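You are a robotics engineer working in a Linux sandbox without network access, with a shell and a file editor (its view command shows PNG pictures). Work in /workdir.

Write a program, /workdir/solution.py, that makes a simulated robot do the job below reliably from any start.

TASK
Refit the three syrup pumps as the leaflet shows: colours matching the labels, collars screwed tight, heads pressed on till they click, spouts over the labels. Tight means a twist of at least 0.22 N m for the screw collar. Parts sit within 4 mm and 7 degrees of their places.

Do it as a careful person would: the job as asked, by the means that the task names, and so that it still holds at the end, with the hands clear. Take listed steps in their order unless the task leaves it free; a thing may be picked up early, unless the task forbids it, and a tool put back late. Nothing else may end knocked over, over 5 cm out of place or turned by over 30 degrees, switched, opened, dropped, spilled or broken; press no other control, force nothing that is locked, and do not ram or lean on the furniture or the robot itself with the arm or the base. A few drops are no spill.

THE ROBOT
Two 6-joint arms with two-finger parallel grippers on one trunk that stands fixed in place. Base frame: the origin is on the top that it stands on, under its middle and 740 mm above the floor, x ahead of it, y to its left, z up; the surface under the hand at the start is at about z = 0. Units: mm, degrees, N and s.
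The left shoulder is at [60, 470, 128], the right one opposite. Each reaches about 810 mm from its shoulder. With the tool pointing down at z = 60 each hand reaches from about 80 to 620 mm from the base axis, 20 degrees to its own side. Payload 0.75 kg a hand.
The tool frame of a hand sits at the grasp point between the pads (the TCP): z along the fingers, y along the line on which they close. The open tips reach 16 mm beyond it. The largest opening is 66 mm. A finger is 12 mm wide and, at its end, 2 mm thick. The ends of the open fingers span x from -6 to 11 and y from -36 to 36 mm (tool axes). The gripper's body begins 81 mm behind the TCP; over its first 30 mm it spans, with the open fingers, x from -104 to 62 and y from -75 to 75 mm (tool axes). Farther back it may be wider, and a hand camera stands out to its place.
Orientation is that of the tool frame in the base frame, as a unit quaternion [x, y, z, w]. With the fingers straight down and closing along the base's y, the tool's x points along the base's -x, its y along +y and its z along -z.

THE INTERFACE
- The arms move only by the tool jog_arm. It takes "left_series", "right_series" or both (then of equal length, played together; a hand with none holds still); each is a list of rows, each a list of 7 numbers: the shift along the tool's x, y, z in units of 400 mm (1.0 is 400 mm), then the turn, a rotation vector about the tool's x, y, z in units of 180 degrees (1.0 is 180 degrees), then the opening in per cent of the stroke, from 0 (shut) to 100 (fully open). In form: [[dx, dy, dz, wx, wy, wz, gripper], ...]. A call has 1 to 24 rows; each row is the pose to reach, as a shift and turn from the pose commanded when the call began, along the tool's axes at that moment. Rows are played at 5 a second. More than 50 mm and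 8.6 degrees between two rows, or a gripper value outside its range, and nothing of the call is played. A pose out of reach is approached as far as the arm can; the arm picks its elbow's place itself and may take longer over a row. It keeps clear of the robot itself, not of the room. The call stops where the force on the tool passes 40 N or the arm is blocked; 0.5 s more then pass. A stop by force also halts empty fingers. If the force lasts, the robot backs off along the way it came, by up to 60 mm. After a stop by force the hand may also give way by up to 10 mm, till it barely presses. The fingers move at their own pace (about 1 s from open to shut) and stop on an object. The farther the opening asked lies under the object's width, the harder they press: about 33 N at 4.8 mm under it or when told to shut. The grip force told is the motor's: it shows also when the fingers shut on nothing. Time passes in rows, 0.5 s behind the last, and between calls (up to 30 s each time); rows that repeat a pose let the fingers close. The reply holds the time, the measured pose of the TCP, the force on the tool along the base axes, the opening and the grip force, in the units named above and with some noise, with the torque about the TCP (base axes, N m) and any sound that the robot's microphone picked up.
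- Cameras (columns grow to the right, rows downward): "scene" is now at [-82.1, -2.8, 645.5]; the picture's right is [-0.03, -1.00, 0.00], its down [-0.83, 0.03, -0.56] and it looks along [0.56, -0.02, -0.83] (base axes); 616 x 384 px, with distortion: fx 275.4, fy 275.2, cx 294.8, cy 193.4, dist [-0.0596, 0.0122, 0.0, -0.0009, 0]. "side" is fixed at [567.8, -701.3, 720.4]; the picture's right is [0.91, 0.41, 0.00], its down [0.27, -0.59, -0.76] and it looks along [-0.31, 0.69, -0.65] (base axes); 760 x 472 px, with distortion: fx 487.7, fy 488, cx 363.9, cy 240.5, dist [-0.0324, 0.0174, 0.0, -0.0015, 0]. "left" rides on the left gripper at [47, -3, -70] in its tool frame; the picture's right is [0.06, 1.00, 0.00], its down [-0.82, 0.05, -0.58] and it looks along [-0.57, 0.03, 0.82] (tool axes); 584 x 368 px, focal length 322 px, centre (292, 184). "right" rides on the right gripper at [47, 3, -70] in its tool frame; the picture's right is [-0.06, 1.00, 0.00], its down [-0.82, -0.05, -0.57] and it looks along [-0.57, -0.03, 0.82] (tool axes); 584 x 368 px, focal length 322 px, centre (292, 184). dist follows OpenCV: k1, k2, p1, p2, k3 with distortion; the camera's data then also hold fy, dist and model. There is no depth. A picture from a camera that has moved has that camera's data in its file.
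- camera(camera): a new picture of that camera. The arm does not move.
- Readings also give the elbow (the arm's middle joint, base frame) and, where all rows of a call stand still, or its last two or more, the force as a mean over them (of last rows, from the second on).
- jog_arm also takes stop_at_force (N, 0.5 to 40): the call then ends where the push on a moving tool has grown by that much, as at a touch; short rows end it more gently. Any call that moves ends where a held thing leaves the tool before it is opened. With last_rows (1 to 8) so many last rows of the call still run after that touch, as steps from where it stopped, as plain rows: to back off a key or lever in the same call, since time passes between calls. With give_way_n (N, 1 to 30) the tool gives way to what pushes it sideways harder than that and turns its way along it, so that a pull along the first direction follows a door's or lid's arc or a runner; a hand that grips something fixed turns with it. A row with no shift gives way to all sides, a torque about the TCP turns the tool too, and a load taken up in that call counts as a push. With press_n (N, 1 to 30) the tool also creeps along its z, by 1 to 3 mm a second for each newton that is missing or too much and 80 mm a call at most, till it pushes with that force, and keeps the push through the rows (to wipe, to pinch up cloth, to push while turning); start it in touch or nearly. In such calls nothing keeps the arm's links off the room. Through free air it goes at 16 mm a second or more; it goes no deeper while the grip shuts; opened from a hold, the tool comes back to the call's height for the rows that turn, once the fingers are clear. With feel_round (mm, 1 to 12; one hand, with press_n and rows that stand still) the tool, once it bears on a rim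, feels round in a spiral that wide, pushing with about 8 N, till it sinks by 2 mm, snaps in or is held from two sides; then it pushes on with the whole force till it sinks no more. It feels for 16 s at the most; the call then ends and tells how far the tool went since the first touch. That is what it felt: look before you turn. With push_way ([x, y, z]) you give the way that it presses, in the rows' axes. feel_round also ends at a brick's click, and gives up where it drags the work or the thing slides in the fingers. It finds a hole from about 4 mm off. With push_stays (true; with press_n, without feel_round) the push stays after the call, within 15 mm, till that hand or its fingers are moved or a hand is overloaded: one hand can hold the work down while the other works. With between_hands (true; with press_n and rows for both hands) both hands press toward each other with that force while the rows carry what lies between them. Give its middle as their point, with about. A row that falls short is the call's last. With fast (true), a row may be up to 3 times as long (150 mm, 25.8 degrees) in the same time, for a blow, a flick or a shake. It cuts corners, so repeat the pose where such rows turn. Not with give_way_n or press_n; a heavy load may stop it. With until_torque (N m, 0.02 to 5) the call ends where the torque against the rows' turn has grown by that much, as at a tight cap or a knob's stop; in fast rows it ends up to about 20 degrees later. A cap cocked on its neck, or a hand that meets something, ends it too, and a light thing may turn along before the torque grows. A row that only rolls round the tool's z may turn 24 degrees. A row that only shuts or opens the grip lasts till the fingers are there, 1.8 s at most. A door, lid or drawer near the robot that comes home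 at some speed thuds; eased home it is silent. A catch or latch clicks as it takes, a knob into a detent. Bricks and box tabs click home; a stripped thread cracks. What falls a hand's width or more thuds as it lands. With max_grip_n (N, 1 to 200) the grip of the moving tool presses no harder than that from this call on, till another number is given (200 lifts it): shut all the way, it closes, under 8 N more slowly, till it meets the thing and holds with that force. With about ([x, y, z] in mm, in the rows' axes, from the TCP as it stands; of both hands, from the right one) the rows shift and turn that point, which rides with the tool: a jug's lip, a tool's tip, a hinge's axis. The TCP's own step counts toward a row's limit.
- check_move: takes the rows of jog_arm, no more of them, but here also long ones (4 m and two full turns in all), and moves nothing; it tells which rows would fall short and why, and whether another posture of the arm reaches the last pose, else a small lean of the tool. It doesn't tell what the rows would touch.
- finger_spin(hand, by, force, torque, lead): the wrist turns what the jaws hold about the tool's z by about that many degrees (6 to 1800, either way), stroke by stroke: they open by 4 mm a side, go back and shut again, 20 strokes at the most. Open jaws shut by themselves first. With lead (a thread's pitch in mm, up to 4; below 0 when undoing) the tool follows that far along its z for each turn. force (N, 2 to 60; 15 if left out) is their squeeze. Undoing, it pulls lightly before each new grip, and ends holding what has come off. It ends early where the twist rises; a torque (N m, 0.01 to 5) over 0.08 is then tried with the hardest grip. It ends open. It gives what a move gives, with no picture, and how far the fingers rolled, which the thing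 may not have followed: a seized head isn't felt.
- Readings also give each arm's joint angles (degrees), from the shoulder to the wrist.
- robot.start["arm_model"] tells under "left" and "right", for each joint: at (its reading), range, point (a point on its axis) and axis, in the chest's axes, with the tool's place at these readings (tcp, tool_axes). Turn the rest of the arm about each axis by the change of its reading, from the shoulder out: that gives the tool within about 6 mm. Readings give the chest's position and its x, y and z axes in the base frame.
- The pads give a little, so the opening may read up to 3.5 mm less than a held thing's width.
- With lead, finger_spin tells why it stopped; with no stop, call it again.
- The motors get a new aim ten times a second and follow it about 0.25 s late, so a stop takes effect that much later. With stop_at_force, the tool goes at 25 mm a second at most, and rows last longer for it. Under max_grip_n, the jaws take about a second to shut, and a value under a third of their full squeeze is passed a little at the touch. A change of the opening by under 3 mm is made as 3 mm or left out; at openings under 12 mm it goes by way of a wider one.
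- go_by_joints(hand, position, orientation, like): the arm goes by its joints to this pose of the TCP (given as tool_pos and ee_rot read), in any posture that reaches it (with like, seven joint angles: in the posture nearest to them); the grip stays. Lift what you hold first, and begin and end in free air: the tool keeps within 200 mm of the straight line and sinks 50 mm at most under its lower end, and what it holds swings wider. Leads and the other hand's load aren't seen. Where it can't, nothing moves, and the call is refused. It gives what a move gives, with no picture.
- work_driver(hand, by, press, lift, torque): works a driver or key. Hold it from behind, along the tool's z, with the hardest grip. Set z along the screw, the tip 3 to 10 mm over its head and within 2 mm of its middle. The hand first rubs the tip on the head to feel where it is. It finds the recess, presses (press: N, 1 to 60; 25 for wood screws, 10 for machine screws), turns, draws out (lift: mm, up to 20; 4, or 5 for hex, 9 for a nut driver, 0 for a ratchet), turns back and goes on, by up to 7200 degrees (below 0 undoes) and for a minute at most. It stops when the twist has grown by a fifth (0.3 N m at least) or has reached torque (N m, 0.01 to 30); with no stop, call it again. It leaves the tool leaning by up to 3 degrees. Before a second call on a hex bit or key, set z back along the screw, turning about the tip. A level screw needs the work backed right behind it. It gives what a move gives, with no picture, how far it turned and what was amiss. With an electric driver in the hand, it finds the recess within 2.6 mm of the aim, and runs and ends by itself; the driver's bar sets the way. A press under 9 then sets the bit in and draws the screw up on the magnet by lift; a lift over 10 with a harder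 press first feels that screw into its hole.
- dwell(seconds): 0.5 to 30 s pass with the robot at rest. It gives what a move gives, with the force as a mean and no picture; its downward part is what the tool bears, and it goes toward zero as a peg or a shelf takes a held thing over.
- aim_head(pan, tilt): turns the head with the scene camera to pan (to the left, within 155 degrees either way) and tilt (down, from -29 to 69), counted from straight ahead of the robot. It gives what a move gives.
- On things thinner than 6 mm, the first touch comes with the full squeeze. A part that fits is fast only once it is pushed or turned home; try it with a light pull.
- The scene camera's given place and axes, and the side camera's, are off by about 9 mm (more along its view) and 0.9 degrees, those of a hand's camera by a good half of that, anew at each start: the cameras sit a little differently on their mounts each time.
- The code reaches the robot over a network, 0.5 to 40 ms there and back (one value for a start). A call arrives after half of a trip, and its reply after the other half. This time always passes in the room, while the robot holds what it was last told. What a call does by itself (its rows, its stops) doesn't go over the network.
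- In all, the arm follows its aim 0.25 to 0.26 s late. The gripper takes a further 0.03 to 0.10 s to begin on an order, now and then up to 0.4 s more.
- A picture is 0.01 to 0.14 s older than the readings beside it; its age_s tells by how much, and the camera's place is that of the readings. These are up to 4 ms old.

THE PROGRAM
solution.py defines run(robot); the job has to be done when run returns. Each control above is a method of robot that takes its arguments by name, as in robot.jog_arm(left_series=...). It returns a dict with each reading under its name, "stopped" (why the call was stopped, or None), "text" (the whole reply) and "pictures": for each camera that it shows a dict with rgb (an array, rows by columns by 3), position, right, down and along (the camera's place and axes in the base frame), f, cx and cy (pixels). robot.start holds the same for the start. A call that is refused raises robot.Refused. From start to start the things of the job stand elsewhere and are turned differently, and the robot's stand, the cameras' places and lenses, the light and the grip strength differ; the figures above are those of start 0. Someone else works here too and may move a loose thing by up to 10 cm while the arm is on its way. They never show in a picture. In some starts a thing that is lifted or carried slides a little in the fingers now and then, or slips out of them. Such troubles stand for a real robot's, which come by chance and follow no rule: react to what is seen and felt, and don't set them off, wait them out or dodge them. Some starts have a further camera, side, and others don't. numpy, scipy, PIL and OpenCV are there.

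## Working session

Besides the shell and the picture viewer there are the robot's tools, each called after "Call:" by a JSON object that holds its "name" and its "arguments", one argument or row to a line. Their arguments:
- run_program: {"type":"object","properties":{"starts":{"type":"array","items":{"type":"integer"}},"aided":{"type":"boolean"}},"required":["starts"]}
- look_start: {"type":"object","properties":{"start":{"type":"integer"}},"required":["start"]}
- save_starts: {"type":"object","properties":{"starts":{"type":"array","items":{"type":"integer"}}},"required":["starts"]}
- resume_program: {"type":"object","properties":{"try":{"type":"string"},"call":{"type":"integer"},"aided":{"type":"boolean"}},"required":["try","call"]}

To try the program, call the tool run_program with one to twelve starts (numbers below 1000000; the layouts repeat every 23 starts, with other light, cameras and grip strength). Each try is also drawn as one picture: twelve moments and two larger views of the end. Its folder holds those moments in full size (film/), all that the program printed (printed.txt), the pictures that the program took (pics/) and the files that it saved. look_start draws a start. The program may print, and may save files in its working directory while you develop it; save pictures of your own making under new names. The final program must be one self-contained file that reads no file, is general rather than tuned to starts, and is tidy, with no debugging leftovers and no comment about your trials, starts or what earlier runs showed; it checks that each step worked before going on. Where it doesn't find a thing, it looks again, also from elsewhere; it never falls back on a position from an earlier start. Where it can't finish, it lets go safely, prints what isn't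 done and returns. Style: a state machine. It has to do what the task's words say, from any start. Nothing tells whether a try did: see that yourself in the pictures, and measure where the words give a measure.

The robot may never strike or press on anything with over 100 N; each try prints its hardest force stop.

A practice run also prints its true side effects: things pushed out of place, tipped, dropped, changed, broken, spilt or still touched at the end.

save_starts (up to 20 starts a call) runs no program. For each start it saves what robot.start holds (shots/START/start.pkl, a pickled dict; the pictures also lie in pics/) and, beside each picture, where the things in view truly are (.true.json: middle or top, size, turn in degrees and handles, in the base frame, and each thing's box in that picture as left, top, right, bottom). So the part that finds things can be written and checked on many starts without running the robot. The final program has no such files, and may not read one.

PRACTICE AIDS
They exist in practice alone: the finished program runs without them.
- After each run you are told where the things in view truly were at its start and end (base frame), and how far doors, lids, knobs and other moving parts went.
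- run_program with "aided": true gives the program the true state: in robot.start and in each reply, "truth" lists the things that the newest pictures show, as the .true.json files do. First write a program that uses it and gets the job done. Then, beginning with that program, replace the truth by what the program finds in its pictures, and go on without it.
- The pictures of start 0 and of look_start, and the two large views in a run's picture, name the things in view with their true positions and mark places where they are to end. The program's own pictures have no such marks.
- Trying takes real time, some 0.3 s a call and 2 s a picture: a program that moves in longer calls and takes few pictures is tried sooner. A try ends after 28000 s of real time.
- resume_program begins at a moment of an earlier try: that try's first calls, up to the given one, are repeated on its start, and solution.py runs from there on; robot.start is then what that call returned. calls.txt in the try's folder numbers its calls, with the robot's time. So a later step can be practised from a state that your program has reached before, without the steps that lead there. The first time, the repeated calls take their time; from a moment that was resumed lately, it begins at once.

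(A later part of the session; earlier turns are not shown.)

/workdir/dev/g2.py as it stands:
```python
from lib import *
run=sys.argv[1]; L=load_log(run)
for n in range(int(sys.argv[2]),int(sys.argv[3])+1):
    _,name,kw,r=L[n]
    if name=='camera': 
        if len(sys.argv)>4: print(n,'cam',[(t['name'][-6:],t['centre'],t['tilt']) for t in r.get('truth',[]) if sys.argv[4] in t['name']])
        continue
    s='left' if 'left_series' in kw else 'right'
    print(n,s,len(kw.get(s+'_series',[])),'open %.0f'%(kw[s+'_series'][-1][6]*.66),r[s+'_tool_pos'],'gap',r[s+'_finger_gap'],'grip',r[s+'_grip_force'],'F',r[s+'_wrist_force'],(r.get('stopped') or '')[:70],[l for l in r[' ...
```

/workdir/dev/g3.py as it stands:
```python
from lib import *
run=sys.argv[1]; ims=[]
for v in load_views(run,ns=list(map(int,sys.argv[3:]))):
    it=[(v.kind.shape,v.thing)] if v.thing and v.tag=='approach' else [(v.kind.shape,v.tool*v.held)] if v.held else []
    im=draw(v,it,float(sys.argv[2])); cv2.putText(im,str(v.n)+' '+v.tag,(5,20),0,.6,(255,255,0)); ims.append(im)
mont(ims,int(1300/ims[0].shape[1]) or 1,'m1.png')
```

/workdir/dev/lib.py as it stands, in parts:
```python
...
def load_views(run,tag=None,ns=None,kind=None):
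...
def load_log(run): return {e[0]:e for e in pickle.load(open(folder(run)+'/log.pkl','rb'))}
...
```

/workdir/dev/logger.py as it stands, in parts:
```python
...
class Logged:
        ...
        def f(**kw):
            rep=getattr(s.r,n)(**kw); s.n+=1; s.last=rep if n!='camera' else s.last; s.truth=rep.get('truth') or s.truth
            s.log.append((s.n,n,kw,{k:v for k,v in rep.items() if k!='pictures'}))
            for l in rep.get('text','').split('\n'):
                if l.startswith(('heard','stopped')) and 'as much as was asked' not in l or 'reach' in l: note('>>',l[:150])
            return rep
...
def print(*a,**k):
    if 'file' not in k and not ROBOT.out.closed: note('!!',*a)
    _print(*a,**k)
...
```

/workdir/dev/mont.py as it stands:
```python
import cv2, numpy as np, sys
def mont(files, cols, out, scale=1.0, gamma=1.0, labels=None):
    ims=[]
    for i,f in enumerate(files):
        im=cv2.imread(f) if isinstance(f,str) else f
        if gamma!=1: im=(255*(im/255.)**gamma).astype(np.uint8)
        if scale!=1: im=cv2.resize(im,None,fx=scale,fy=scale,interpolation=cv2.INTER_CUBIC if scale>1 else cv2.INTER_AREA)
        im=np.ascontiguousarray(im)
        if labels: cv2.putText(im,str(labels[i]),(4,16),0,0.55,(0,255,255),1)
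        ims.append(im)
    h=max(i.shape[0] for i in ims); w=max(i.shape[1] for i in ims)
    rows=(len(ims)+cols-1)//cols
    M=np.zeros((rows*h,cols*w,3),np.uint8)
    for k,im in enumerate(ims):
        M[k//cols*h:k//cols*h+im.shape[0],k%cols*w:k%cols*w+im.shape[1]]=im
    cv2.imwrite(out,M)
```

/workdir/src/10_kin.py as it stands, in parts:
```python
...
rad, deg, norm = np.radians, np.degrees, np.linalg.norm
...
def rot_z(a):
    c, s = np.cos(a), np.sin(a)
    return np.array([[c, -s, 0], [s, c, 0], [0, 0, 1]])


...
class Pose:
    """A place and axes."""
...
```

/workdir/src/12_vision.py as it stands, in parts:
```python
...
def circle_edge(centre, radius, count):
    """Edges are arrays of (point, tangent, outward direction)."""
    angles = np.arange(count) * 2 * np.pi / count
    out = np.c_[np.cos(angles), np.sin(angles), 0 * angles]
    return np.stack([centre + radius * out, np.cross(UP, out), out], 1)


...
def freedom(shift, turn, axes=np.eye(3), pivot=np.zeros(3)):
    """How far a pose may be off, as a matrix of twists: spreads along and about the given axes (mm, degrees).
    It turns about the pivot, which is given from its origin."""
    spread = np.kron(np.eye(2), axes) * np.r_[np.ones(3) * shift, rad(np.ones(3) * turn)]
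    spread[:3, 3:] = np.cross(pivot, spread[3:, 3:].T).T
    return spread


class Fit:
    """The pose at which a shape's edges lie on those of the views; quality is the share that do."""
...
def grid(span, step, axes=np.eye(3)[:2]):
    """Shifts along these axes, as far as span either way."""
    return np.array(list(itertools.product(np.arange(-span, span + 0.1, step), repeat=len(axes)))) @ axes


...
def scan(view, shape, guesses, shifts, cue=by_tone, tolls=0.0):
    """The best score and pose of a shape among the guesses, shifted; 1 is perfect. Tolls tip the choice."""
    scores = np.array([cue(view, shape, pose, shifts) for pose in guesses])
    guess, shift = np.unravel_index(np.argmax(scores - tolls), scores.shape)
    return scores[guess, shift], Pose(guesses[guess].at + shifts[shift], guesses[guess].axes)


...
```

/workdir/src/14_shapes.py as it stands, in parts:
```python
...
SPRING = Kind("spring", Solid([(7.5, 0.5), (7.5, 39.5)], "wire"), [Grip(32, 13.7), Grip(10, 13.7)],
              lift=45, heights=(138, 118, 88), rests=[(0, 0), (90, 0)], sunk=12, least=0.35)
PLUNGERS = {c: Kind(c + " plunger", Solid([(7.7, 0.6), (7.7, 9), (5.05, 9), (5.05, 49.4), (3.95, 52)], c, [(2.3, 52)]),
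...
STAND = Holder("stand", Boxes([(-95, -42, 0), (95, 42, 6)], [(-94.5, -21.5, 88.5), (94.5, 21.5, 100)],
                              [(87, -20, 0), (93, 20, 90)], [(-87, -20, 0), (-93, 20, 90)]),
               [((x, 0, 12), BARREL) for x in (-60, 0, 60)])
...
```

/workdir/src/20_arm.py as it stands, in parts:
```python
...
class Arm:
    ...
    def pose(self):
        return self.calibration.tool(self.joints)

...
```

```bash
cd /workdir && sed -i 's/rests=\[(0, 0), (90, 0)\], sunk=12, least=0.35/rests=[(0, 0), (90, 0)], least=0.35/' src/14_shapes.py && grep -n "!!" runs/021_start9/notes.txt | cut -c1-100 | head -14; sed 's/np.float64//g; s/array//g' runs/021_start9/notes.txt | awk '$1>=66 && $1<=205' | grep -v "== \(pick\|carry\|insert\|release\|check\|approach\|choose\)\|see collar\|head 0" | cut -c1-150
```

```text
28:76 !! carry: SABOTAGE barrel at [169.  98. 249.]
37:84 !! check: the barrel isn't on the orange pump
73:120 !! carry: the station has been moved
78:126 !! carry: the station has been moved
250:280 !! approach: the spring has moved
259:288 !! approach: the left arm didn't get there: stopped in row 3 (left hand): the force on the t
290:310 !! approach: the spring isn't where it was
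301:321 !! carry: SABOTAGE spring at [248. 314. 148.]
310:330 !! check: the spring isn't on the green pump
372:377 !! approach: the spring isn't where it was
395:395 !! approach: the spring isn't where it was
450:448 !! check: the spring isn't on the pink pump
513:507 !! approach: the spring isn't where it was
520:511 !! approach: the spring isn't where it was
66 see stand 0.81 0.91 [410.7 217.2  -0.2] -74.42
66 see board 0.88 0.93 [204.4 325.2  -0. ] -54.36
68 see stand 0.91 0.87 [410.8 215.9   0.9] -74.32
68 slots [('barrel', 0.67), ('barrel', 0.97), ('barrel', 0.99)]
68 slots []
68 plan barrel orange [395.6 272.6  12. ] 1.82 left [  0.    0.  100.5] [ 0.  0. -1.] None
70 holder stand 87 0.92 [ 1.2 -3.8  0.8]
70 sighted 0.73 0.74 [-0.7  0.3  1.9  0.   0.  -4. ]
72 second 0.71 [-0.4  0.2 -0.   0.   0.  -0. ]
74 gripped 21.00 [-2.  -0.4  3.6]
76 >> heard: thud
76 !! carry: SABOTAGE barrel at [169.  98. 249.]
76 == recover
79 station 241 0.91 [ 0.2 -0.1 -0.3  0.   0.   0. ]
79 mouth seen 0.39
81 station 191 0.90 [-0.3 -0.  -0.   0.   0.   0.1]
81 mouth seen 0.43
84 station 140 0.96 [ 0.   0.   0.4  0.   0.  -0.2]
84 mouth seen 0.40
84 !! check: the barrel isn't on the orange pump
84 == recover
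86 plan barrel orange [411.8 214.9  12. ] 2.09 left [  0.    0.  100.5] [ 0.1  0.1 -1. ] None
89 holder stand 54 0.82 [-2.9  8.5  0.1]
89 sighted 0.65 0.69 [-1.4  0.7  1.5  0.   0.   1.5]
91 second 0.71 [-0.9  0.2  1.6  0.   0.   0. ]
94 gripped 20.60 [ 2.  -1.6 -0.8]
97 held 0.65 0.74 [-0.8  0.1 -0.4] [-0.2 -0.3 -0.1]
97 station 174 0.96 [-0.2  0.3 -0.4  0.   0.   0.1]
97 guide 0.92 131 0.92 [-0.  -0.  -0.1]
99 held 0.70 0.75 [-0.1  0.1 -0.1] [-0.1 -0.   0. ]
99 guide 0.80 87 0.74 [ 0.2 -0.3 -0. ]
102 mouth [0.4 1.1 2.5] [ 0.2 -0.3 -0. ]
103 in 81 [ 1.2 -0.9 81.6] [ 1.1 -2.4  0.2] None
104 in -2 [-1.1  0.8  3. ] [0.3 0.8 0.5] STOP
107 station 172 0.90 [ 0.4 -0.4  0.4  0.   0.   0.1]
107 mouth seen 0.68
107 sits [-1.  -1.  -0.2  0.   0.   0. ]
107 plan barrel green [428.  157.1  12. ] 3.34 left [  0.    0.  100.5] [ 0.1  0.2 -1. ] None
109 holder stand 36 0.80 [-0.  -0.7 -0.5]
109 sighted 0.64 0.67 [-1.4  0.3  2.   0.   0.  -0.2]
111 second 0.71 [-0.7  0.3  0.4  0.   0.  -0. ]
114 gripped 21.30 [-2.6  2.6  0. ]
117 held 0.39 0.61 [-6.8  0.8  0.3] [-0.7 -3.8 -1.2]
117 station 4 0.05 [-9.1 -5.3 -0.5  0.   0.   0.2]
120 !! carry: the station has been moved
120 == recover
124 held 0.22 0.28 [5.2 1.1 0.4] [-0.6  2.6 -0.4]
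124 station 23 0.23 [ 0.2 -0.3 -0.7  0.   0.   0. ]
126 !! carry: the station has been moved
126 == recover
130 held 0.65 0.79 [27.5  0.1 -5.8] [-0.1 16.8  0.2]
130 station 96 0.86 [-0.4 -0.4  0.7  0.   0.   0.2]
130 guide 0.89 124 0.87 [-0.  -0.1 -0.2]
132 held 0.70 0.83 [1.4 0.1 0.2] [0.  1.1 0.3]
132 guide 0.01 4 0.80 [-3.  -4.3  0.1]
135 mouth [-0.6 -1.2  5.6] [-0.  -0.1 -0. ]
136 in 81 [-0.1  0.5 79.7] [0.1 0.2 0.8] None
137 in -2 [ 0.5 -0.8  0.1] [-0.5  2.5  8. ] None
140 station 117 0.90 [ 0.1  0.7 -0.3  0.   0.   0.1]
140 mouth seen 0.69
140 sits [0.  0.  1.2 0.  0.  0. ]
140 == search
142 see stand 0.40 0.34 [318.2 247.5  -0.2] 29.46
142 see board 0.79 0.84 [203.8 326.6   0. ] -54.02
144 slots []
144 slots []
144 hints barrel [((0.51), ([538., 188.,   0.])), ((0.37), ([525.,  66.,   0.])), ((0.34), ([532., 199.,   0.]))]
146 located barrel [((0.37), 89)]
146 inspected [535.9 170.1   0. ] 0.37
148 slots []
148 slots [('spring', 0.77), ('spring', 0.45)]
148 hints barrel [((0.42), ([529.,  60.,   0.])), ((0.37), ([379., 196.,   0.])), ((0.36), ([447., 144., 101.]))]
150 located barrel [((0.35), 79)]
150 inspected [529.5  70.8   0. ] 0.35
152 slots []
152 slots []
152 hints barrel [((0.5), ([278., 193.,   0.])), ((0.43), ([301., 201.,   0.])), ((0.38), ([294., 199.,   0.]))]
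154 located barrel [((0.28), 80)]
154 inspected [262.  193.1   0. ] 0.28
156 located barrel [((0.27), 85)]
156 inspected [284.5 210.3   0. ] 0.27
158 slots []
158 slots []
158 hints barrel [((0.54), ([64., 54.,  0.])), ((0.37), ([44., 39.,  0.])), ((0.35), ([231., 114., 101.]))]
160 located barrel [((0.31), 89)]
160 inspected [79.6 64.4  0. ] 0.31
162 see stand 0.48 0.49 [260.4 173.8  -0. ] -57.03
162 slots []
162 slots [('green plunger', 0.92)]
162 hints barrel [((0.47), ([334., 224.,   0.])), ((0.45), ([361., 185.,   0.])), ((0.39), ([170., -44.,   0.]))]
164 located barrel [((0.42), 72)]
167 located barrel [((0.29), 84)]
167 inspected [322.8 218.5   0. ] 0.29
169 located barrel [((0.3), 76)]
169 inspected [344.6 197.6   0. ] 0.30
172 slots []
172 slots []
172 hints barrel [((0.38), ([49., 26.,  0.])), ((0.31), ([183., -75.,   0.])), ((0.28), ([-32., -91.,   0.]))]
174 slots []
174 slots []
174 hints barrel [((0.38), ([306.,  90.,   0.])), ((0.35), ([303., 120.,   0.])), ((0.33), ([292., -22.,   0.]))]
176 see board 0.78 0.68 [206.5 322.9  -0.4] -54.41
176 slots []
176 slots [('pink plunger', 0.64), ('spring', 0.5), ('orange plunger', 0.94), ('spring', 0.75), ('green plunger', 0.79)]
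176 hints barrel [((0.4), ([165.,  -0.,   0.])), ((0.39), ([232., 144., 101.])), ((0.39), ([278., 340.,   0.]))]
178 slots []
178 hints barrel [((0.4), ([  31., -115.,    0.])), ((0.34), ([ -3., 141.,   0.])), ((0.31), ([-52., 122.,   0.]))]
180 see board 0.67 0.74 [203.6 326.7   0.2] -54.33
180 slots []
180 slots [('orange plunger', 0.98), ('spring', 0.76), ('green plunger', 0.97), ('spring', 0.75)]
180 hints barrel [((0.39), ([272., 320.,   0.])), ((0.36), ([178., 279.,   0.])), ((0.36), ([183., 263.,   0.]))]
183 see board 0.43 0.88 [203.9 329.4   0.2] -54.34
183 hints barrel [((0.34), ([195.,  48., 101.])), ((0.32), ([ 190., -183.,    0.])), ((0.29), ([176.,  60.,   0.]))]
187 slots []
187 slots [('pink plunger', 0.99)]
187 hints barrel [((0.36), ([-93., 322.,   0.])), ((0.33), ([20., 52.,  0.])), ((0.31), ([ 81., 371.,   0.]))]
189 see board 0.68 0.38 [199.9 323.8  -2.2] -55.03
189 slots []
189 slots [('pink plunger', 0.81), ('spring', 0.72), ('orange plunger', 0.76), ('spring', 0.59), ('green plunger', 0.8), ('spring', 0.44)]
189 hints barrel [((0.42), ([262., 330.,   0.])), ((0.37), ([326., 292.,   0.])), ((0.33), ([-20., 375.,   0.]))]
191 located barrel [((0.38), 77)]
193 located barrel [((0.31), 83)]
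193 inspected [250.2 344.1   0. ] 0.31
195 slots []
195 slots []
195 hints barrel [((0.39), ([534., 144.,   0.])), ((0.35), ([511.,   3.,   0.])), ((0.34), ([ 511., -119.,    0.]))]
197 slots []
197 slots []
197 hints barrel [((0.37), ([275., -73., 101.])), ((0.29), ([287., -40., 101.])), ((0.29), ([501., -83.,   0.]))]
201 hints barrel [((0.38), ([526., -17.,   0.])), ((0.35), ([ 373., -146.,    0.])), ((0.33), ([ 380., -143.,    0.]))]
204 slots []
204 slots []
204 hints barrel [((0.41), ([255., 140., 101.])), ((0.35), ([301., 176.,   0.])), ((0.34), ([318., 189.,   0.]))]
```

View /workdir/runs/021_start9/film.png

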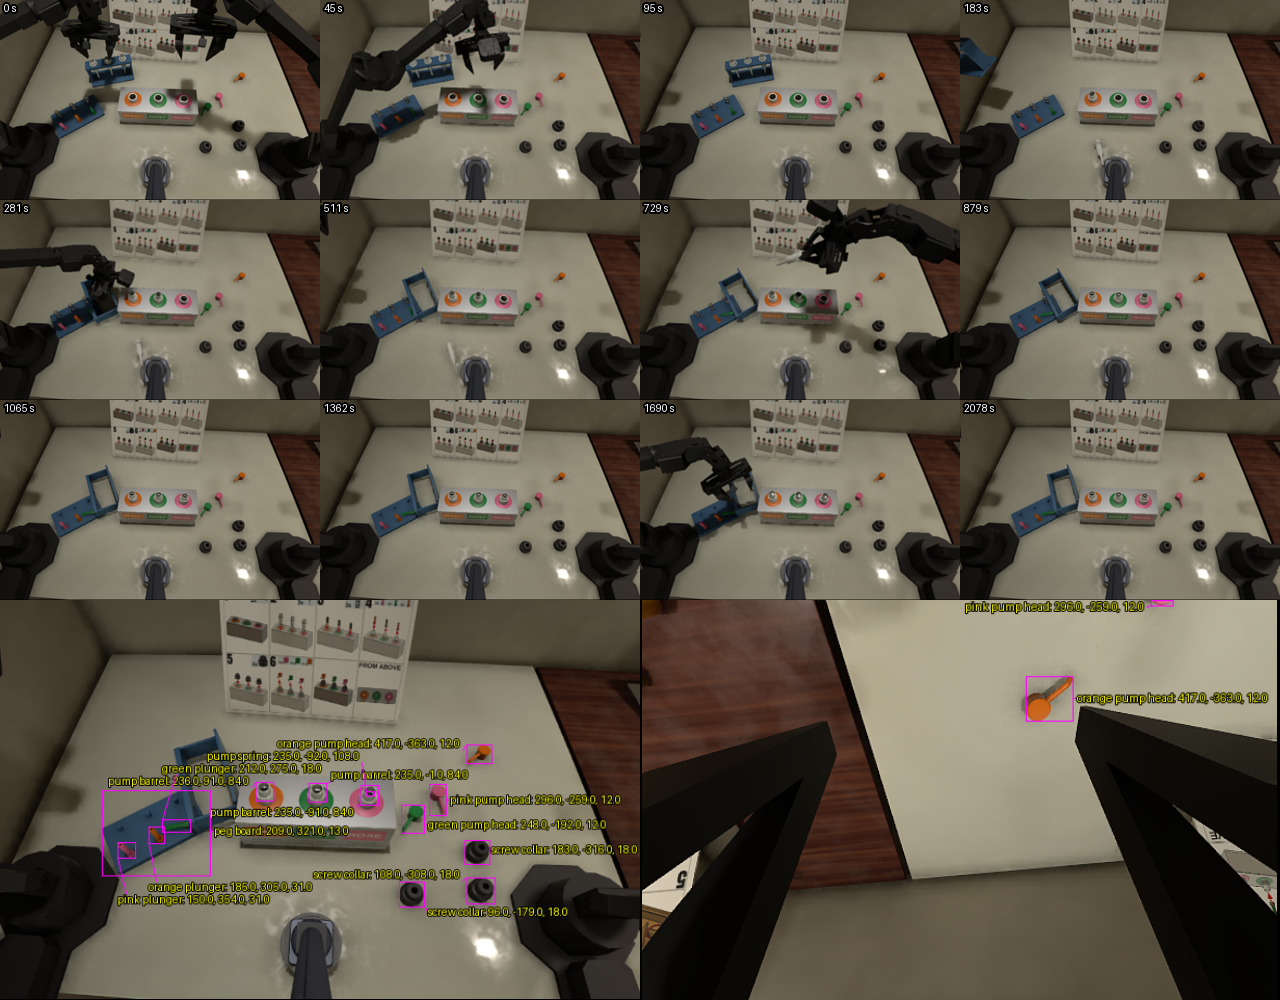

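```bash
cd /workdir/dev && python3 g2.py 021_start9 70 76 stand; python3 g2.py 021_start9 89 97 stand; python3 g2.py 021_start9 109 118 stand; python3 g3.py 021_start9 1.05 109 111 117 124; python3 - <<'EOF'
from lib import *
L=load_log('021_start9')
for n in (75,95,115):
    kw=L[n][2]; print(n); print(np.array(kw['left_series'])[:,:6]*[400,400,400,180,180,180]); print(L[n-1][3]['left_joint angles'],L[n][3]['left_joint angles'],L[n-1][3]['left_ee_rot'],L[n][3]['left_ee_rot'])
EOF
```

```text
70 cam [(' stand', [411.0, 211.0, 50.0], 0)]
71 left 4 open 39 [397.9, 264.7, 140.6] gap 38.8 grip 0.0 F [1.6, -0.6, 0.9]  []
72 cam [(' stand', [411.0, 211.0, 50.0], 0)]
73 left 5 open 39 [395.6, 265.9, 125.3] gap 38.8 grip 0.0 F [-0.2, 0.9, 0.8]  []
74 left 3 open 0 [395.4, 266.2, 124.1] gap 21.0 grip 33.2 F [-2.0, -0.4, 3.6]  []
75 left 15 open 0 [395.5, 266.6, 232.4] gap 21.0 grip 32.9 F [-0.7, -0.1, -1.5]  []
76 left 11 open 29 [164.9, 95.6, 250.3] gap 29.0 grip 0.0 F [0.1, -0.4, -0.8]  ['heard: thud']
89 cam [(' stand', [411.0, 211.0, 50.0], 0)]
90 left 4 open 39 [408.0, 210.3, 139.0] gap 38.8 grip 0.0 F [1.0, 0.1, 1.5]  []
91 cam [(' stand', [411.0, 211.0, 50.0], 0)]
92 left 5 open 39 [412.3, 209.1, 126.7] gap 38.8 grip 0.1 F [0.4, 0.6, 1.1]  []
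93 left 2 open 39 [409.9, 210.6, 128.0] gap 38.8 grip 0.0 F [2.7, -1.0, 0.2]  []
94 left 3 open 0 [409.9, 210.6, 128.1] gap 20.6 grip 33.2 F [2.0, -1.6, -0.8]  []
95 left 15 open 0 [409.8, 211.8, 231.5] gap 20.6 grip 32.8 F [-2.1, 1.5, -1.9]  []
96 left 10 open 0 [169.5, 98.8, 256.0] gap 20.6 grip 32.7 F [1.1, -1.6, 1.0]  []
97 cam []
109 cam [(' stand', [411.0, 211.0, 50.0], 0)]
110 left 4 open 39 [423.0, 156.0, 141.3] gap 38.8 grip 0.0 F [0.6, -0.1, 0.9]  []
111 cam [(' stand', [411.0, 211.0, 50.0], 0)]
112 left 5 open 39 [426.6, 154.1, 126.0] gap 38.8 grip 0.1 F [0.1, -0.6, 1.2]  []
113 left 2 open 39 [426.1, 152.5, 125.9] gap 38.8 grip 0.0 F [-1.0, 1.1, 0.1]  []
114 left 3 open 0 [425.9, 152.4, 126.0] gap 21.3 grip 33.6 F [-2.6, 2.6, 0.0]  []
115 left 15 open 0 [424.2, 153.0, 228.8] gap 21.3 grip 32.7 F [-3.2, 2.6, -5.3]  []
116 left 11 open 0 [168.3, 6.2, 251.6] gap 21.3 grip 33.2 F [-1.8, 3.4, -2.2]  []
117 cam [(' stand', [233.0, 24.0, 168.0], 13)]
118 left 20 open 0 [296.1, 451.3, 348.0] gap 21.3 grip 33.1 F [1.5, -0.5, -1.5]  []
75
[[  -3.36   -0.4   -19.87   -0.14   -1.88    0.11]
 [  -3.26   -0.67  -27.47   -0.13   -1.88    0.14]
 [  -3.16   -0.94  -35.06   -0.12   -1.88    0.18]
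 [  -3.05   -1.2   -42.65   -0.11   -1.88    0.23]
 [  -2.94   -1.36  -50.24   -0.11   -1.88    0.25]
 [  -2.83   -1.62  -57.83   -0.1    -1.88    0.29]
 [  -2.73   -1.87  -65.41   -0.09   -1.88    0.33]
 [  -2.62   -2.12  -73.     -0.09   -1.88    0.37]
 [  -2.51   -2.37  -80.57   -0.08   -1.88    0.42]
 [  -2.4    -2.61  -88.15   -0.08   -1.88    0.46]
 [  -2.28   -2.85  -95.72   -0.08   -1.88    0.5 ]
 [  -2.17   -3.09 -103.29   -0.07   -1.88    0.1 ]
 [  -2.06   -3.32 -110.86   -0.07   -1.88    0.15]
 [  -1.94   -3.55 -118.43   -0.07   -1.88    0.19]
 [  -1.94   -3.55 -118.43   -0.07   -1.88    0.19]]
[30.3, 8.5, 0.0, 99.4, 2.0, 71.1, -5.2] [30.2, 5.6, 0.0, 82.3, 2.0, 91.0, -5.2] [0.299, 0.954, -0.018, 0.005] [0.304, 0.952, -0.019, 0.007]
95
[[  -4.75   -0.91  -12.35    0.11   -0.79    0.06]
 [  -5.43   -1.22  -19.91    0.12   -0.78    0.1 ]
 [  -6.1    -1.51  -27.46    0.13   -0.78    0.14]
 [  -6.77   -1.81  -35.02    0.14   -0.78    0.18]
 [  -7.82    0.92  -42.66    0.1    -0.8    -0.18]
 [  -8.49    0.63  -50.21    0.11   -0.8    -0.14]
 [  -9.16    0.34  -57.76    0.11   -0.79   -0.09]
 [  -9.83    0.06  -65.31    0.12   -0.79   -0.05]
 [ -10.5    -0.23  -72.85    0.13   -0.79   -0.01]
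 [ -11.17   -0.5   -80.39    0.13   -0.79    0.03]
 [ -11.84   -0.78  -87.93    0.14   -0.79    0.07]
 [ -12.5    -1.05  -95.47    0.14   -0.79    0.12]
 [ -14.34   -1.14  -92.74    0.01    0.52    0.12]
 [ -15.18   -1.42 -100.26    0.01    0.52    0.17]
 [ -15.18   -1.42 -100.26    0.01    0.52    0.17]]
[35.8, 12.9, 0.0, 92.7, 1.7, 68.2, 6.1] [35.6, 10.7, 0.0, 75.8, 1.9, 87.4, 6.0] [0.252, 0.966, -0.033, 0.045] [0.254, 0.965, -0.034, 0.044]
115
[[  -2.93   -0.65  -19.42    0.68   -1.16    0.42]
 [  -4.02   -0.91  -26.93    0.69   -1.16    0.46]
 [  -5.1    -1.16  -34.44    0.7    -1.16    0.5 ]
 [  -6.19   -1.42  -41.94    0.71   -1.15    0.54]
 [  -7.27   -1.67  -49.44    0.72   -1.15    0.58]
 [  -9.86    0.71  -56.81    0.66   -1.17    0.27]
 [ -10.94    0.47  -64.31    0.67   -1.17    0.31]
 [ -12.03    0.23  -71.81    0.68   -1.17    0.35]
 [ -13.11   -0.01  -79.3     0.69   -1.17    0.39]
 [ -14.2    -0.25  -86.79    0.69   -1.17    0.44]
 [ -15.08   -0.99  -82.16   -0.01    0.04    0.54]
 [ -16.33   -1.31  -89.62   -0.01    0.04    0.59]
 [ -17.57   -1.63  -97.07   -0.      0.04    0.64]
 [ -18.81   -1.94 -104.52    0.      0.04    0.68]
 [ -18.81   -1.94 -104.52    0.      0.04    0.68]]
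[42.1, 20.1, 0.0, 82.7, -2.9, 67.8, 31.8] [42.0, 18.8, 0.0, 64.9, -2.4, 87.3, 30.7] [0.096, 0.992, -0.03, 0.08] [0.096, 0.992, -0.03, 0.076]
```

View /workdir/dev/m1.png

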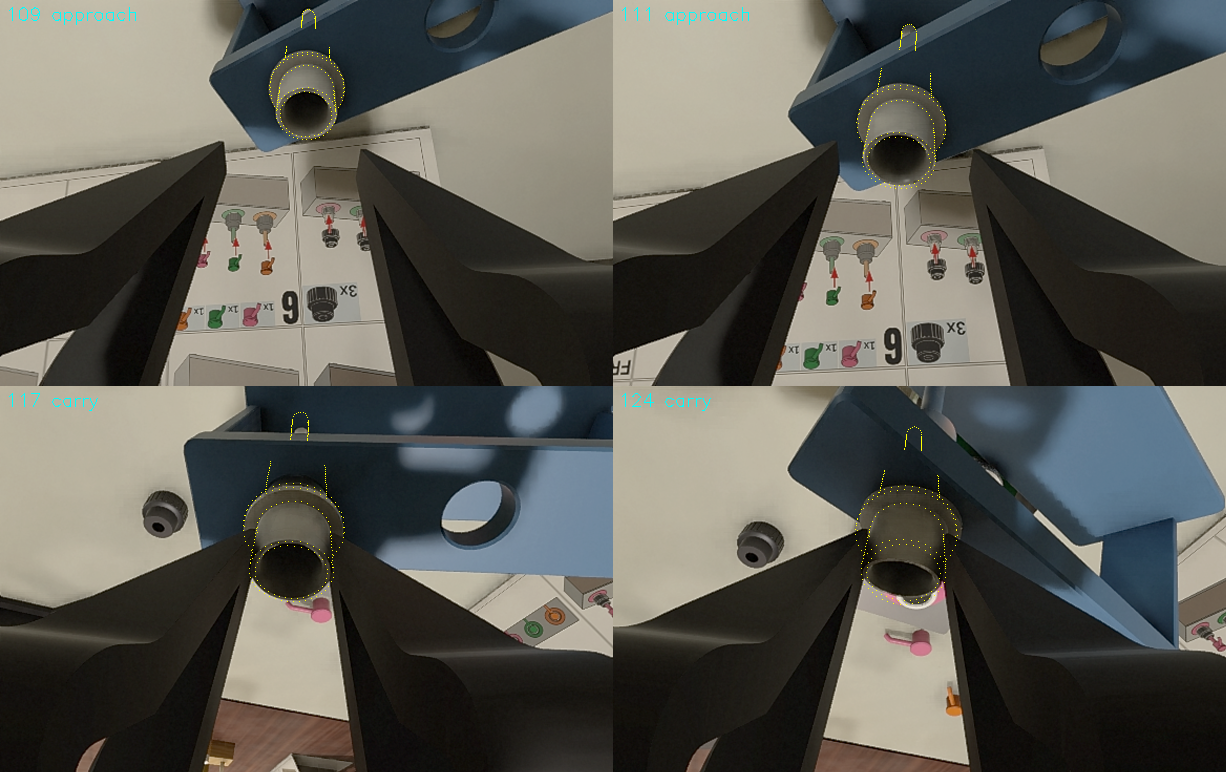

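```bash
cd /workdir/dev && cat > h1.py <<'EOF'
from lib import *
v=load_views('021_start9',ns=[111])[0]
st=Pose([410.8,215.9,0],rot_z(rad(-74.32))); f=Fit([v],STAND.shape,st,freedom((3,3,1),(0,0,2)),(8,5,3,2)); print(f.pose.at,f.quality)
for z in(100,):
  for r in np.arange(10,15,.5):
    sh=lambda eye:[(circle_edge(np.array([0,0,z]),r,60),None)]
    s,p=scan(v,sh,[f.pose],grid(3,.25),by_grain); print(z,r,'%.2f'%s,p.at-f.pose.at)
for run in ('020_start4','020_start5','020_start7','020_start8','021_start6','021_start9','021_start10','021_start11'):
    L=load_log(run); o=[]
    for n,e in L.items():
        for t in e[3].get('truth') or []:
            if 'stand' in t['name']:
                k=(*t['centre'],t['yaw'],t['tilt'])
                if not o or o[-1][1]!=k: o.append((n,k))
    print(run,o[:6])
EOF
python3 h1.py
```

```text
[410.79 215.2   -0.52] 0.6590909090909091
100 10.0 0.37 [-1.25 -1.5   0.  ]
100 10.5 0.46 [-1.   -0.75  0.  ]
100 11.0 0.62 [ 0.  -0.5  0. ]
100 11.5 0.76 [-0.25 -0.25  0.  ]
100 12.0 0.60 [ 0.5 -0.5  0. ]
100 12.5 0.54 [0.5  0.25 0.  ]
100 13.0 0.43 [-1.75  0.75  0.  ]
100 13.5 0.38 [-2.5  0.5  0. ]
100 14.0 0.34 [-1.75  2.    0.  ]
100 14.5 0.31 [0.75 3.   0.  ]
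020_start4 [(1, (351.0, 335.0, 50.0, -80.0, 0)), (331, (350.0, 337.0, 50.0, -79.0, 0))]
020_start5 [(1, (394.0, 318.0, 50.0, -111.0, 0)), (246, (393.0, 318.0, 50.0, -112.0, 0))]
020_start7 [(2, (448.0, 253.0, 50.0, -84.0, 0)), (144, (448.0, 254.0, 50.0, -84.0, 0)), (325, (448.0, 254.0, 50.0, -85.0, 0))]
020_start8 [(1, (394.0, 266.0, 50.0, -124.0, 0)), (355, (393.0, 267.0, 50.0, -124.0, 0))]
021_start6 [(2, (419.0, 310.0, 50.0, -76.0, 0)), (93, (418.0, 311.0, 50.0, -76.0, 0)), (115, (418.0, 310.0, 50.0, -76.0, 0)), (116, (419.0, 310.0, 50.0, -76.0, 0))]
021_start9 [(29, (411.0, 211.0, 50.0, -75.0, 0)), (115, (410.0, 204.0, 127.0, -75.0, 9)), (116, (233.0, 24.0, 168.0, -155.0, 13)), (118, (308.0, 503.0, 251.0, -104.0, 10)), (119, (294.0, 517.0, 254.0, -103.0, 9)), (122, (265.0, 29.0, 173.0, 154.0, 23))]
021_start10 [(2, (399.0, 287.0, 50.0, -72.0, 0)), (112, (398.0, 287.0, 50.0, -72.0, 0))]
021_start11 [(2, (424.0, 240.0, 50.0, -76.0, 0))]
```

```bash
cd /workdir && sed 's/np.float64//g; s/array//g' runs/021_start9/notes.txt | awk '$1>=205 && $1<=278' | grep -v "== \(pick\|carry\|insert\|release\|check\|approach\|choose\)\|see collar\|head 0\|slots\|see board" | cut -c1-150; cd dev; python3 g2.py 021_start9 158 160 barrel; python3 g3.py 021_start9 1.05 158 160
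```

```text
208 hints barrel [((0.41), ([-78., 114.,   0.])), ((0.39), ([ -73., -120.,    0.])), ((0.37), ([-79., 120.,   0.]))]
212 see stand 0.48 0.40 [353.1 219.    0. ] -61.36
212 hints barrel [((0.47), ([367., 283.,   0.])), ((0.42), ([360., 278.,   0.])), ((0.4), ([533., 103.,   0.]))]
214 located barrel [((0.37), 85)]
214 inspected [383.3 283.1   0. ] 0.37
216 located barrel [((0.44), 90)]
218 located barrel [((0.22), 82)]
218 inspected [383.1 264.6   0. ] 0.22
222 hints barrel [((0.41), ([ 206., -156.,    0.])), ((0.34), ([ 222., -136.,  101.])), ((0.29), ([ 221., -133.,  101.]))]
225 hints barrel [((0.43), ([332., 263.,   0.])), ((0.37), ([318., 303.,   0.])), ((0.36), ([136., 385.,   0.]))]
227 located barrel [((0.28), 80)]
227 inspected [336.5 247.1   0. ] 0.28
230 hints barrel [((0.43), ([48., 83.,  0.])), ((0.41), ([160.,  58.,   0.])), ((0.33), ([160.,  33.,   0.]))]
234 located barrel [((0.73), 83)]
237 located barrel [((0.68), 83)]
240 located barrel [((0.77), 83)]
240 inspected [47.7 82.4  0. ] 0.77
240 plan barrel pink [-2.2 62.7  5.1] 22.55 left [ 0.  0. 72.] [ 1.  0. -0.] None
240 stray [47.7 82.4 11.4] 83.38 truth ([47.0, 81.0, 11.0], 83)
242 sighted 0.72 0.91 [ 0.5  0.2  0.1 -4.9 -2.8 -0.6]
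244 second 0.72 [-0.4 -0.1  0.2  3.2  2.2  0.3]
248 gripped 19.60 [-0.2  1.8  0.8]
249 == present
249 meeting [264.2  71.3 253.5] [-0.  0. -1.] 12.85
253 held 0.72 0.82 [-0.4  0.2  0.4] [ 2.2  0.6 -0.3]
253 == take_over
255 sighted 0.88 0.65 [-0.1  0.5 -0.2  0.6  0.2  0.4]
257 second 0.63 [ 0.  -0.  -1.  -0.4 -0.  -0.1]
261 gripped 21.30 [1.7 1.8 0. ]
267 held 0.69 0.63 [4.  0.  1.3] [-0.3  1.7  0.6]
267 station 101 0.92 [ 0.  -0.7 -0.3  0.   0.   0. ]
267 guide 0.87 100 0.70 [ 0.1 -0.1 -0.2]
269 held 0.67 0.67 [ 0.4  0.5 -0.2] [-0.3  0.2  0. ]
269 guide 0.91 71 0.79 [ 0.1 -0.3 -0. ]
270 mouth [-0.1 -0.3  2.9] [ 0.1 -0.3 -0. ]
271 in 81 [-0.2 -2.1 80. ] [-0.7  0.6  0.2] None
272 in -2 [-0.1  1.2  0.9] [ 0.5 -0.8  7.2] None
275 station 126 0.91 [ 0.1  0.2  0.2  0.   0.  -0.1]
275 mouth seen 0.73
275 sits [0.  0.  1.9 0.  0.  0. ]
275 plan spring orange [265.9 293.6  13. ] 0.02 left [ 0.  0. 32.] [ 0.  0. -1.] None
278 holder board 25 0.64 [ 5.8 -8.1 -0.4]
278 sighted 0.77 0.38 [-6.7  5.4  0.   0.   0.  -0. ]
158 cam [('barrel', [63.0, 58.0, 32.0], 114), ('barrel', [236.0, 91.0, 84.0], 0), ('barrel', [235.0, 0.0, 84.0], 0)]
159 left 10 open 66 [67.7, 77.0, 77.9] gap 65.8 grip 0.0 F [-0.4, -2.6, -0.7]  []
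160 cam [('barrel', [63.0, 58.0, 32.0], 114), ('barrel', [236.0, 91.0, 84.0], 0), ('barrel', [235.0, 0.0, 84.0], 0)]
```

View /workdir/dev/m1.png

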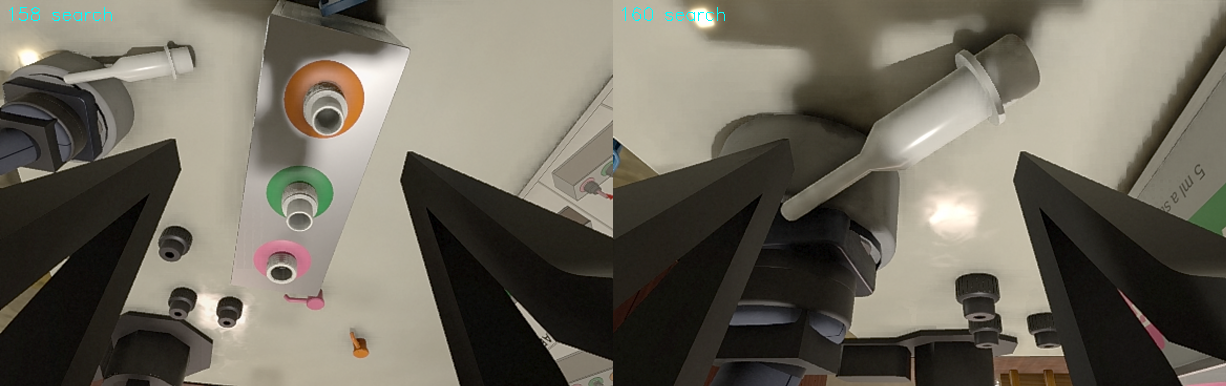

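```bash
cd /workdir && wc -l src/*.py && cat build.sh && ls dev | head -80 && ls -d */ 
```

```text
   145 src/10_kin.py
   259 src/12_vision.py
   205 src/14_shapes.py
    79 src/16_calib.py
    76 src/18_room.py
   198 src/20_arm.py
   254 src/30_cell.py
   271 src/34_stock.py
   145 src/40_plan.py
   500 src/50_machine.py
  2132 total
#!/bin/bash
cd /workdir; cat src/*.py "$@" > solution.py; python3 -m py_compile solution.py && rm -rf __pycache__
a1.py
a10.py
a11.py
a2.py
a3.py
a4.py
a5.py
a6.py
a7.py
a8.py
a9.py
b1.py
base0.py
c1.py
c2.py
c3.py
c4.py
cal0left.pkl
cal0right.pkl
cal1left.pkl
cal1right.pkl
cal3left.pkl
cal3right.pkl
col1.py
col2.py
d1.py
dd.py
e1.py
e2.py
e3.py
e4.py
e5.py
e6.py
ed.py
err1.py
err2.py
f1.py
f2.py
f3.py
f4.py
fake.py
fing.py
fing2.py
fing3.py
fit1.py
fric.py
g1.py
g2.py
g3.py
g4.py
h1.py
k1.py
k2.pkl
k2.py
kin.py
l.png
lay.pkl
lay.py
lib.py
logger.py
m1.png
m2.png
m3.png
mont.py
nt
o1.py
o1.txt
o2.txt
p1.py
pf.py
plot.py
poses0.pkl
poses1.pkl
poses3.pkl
q1.py
q2.py
s1.py
s2.py
s3.py
sab.py
dev/
old/
pics/
runs/
shots/
src/
start0/
```

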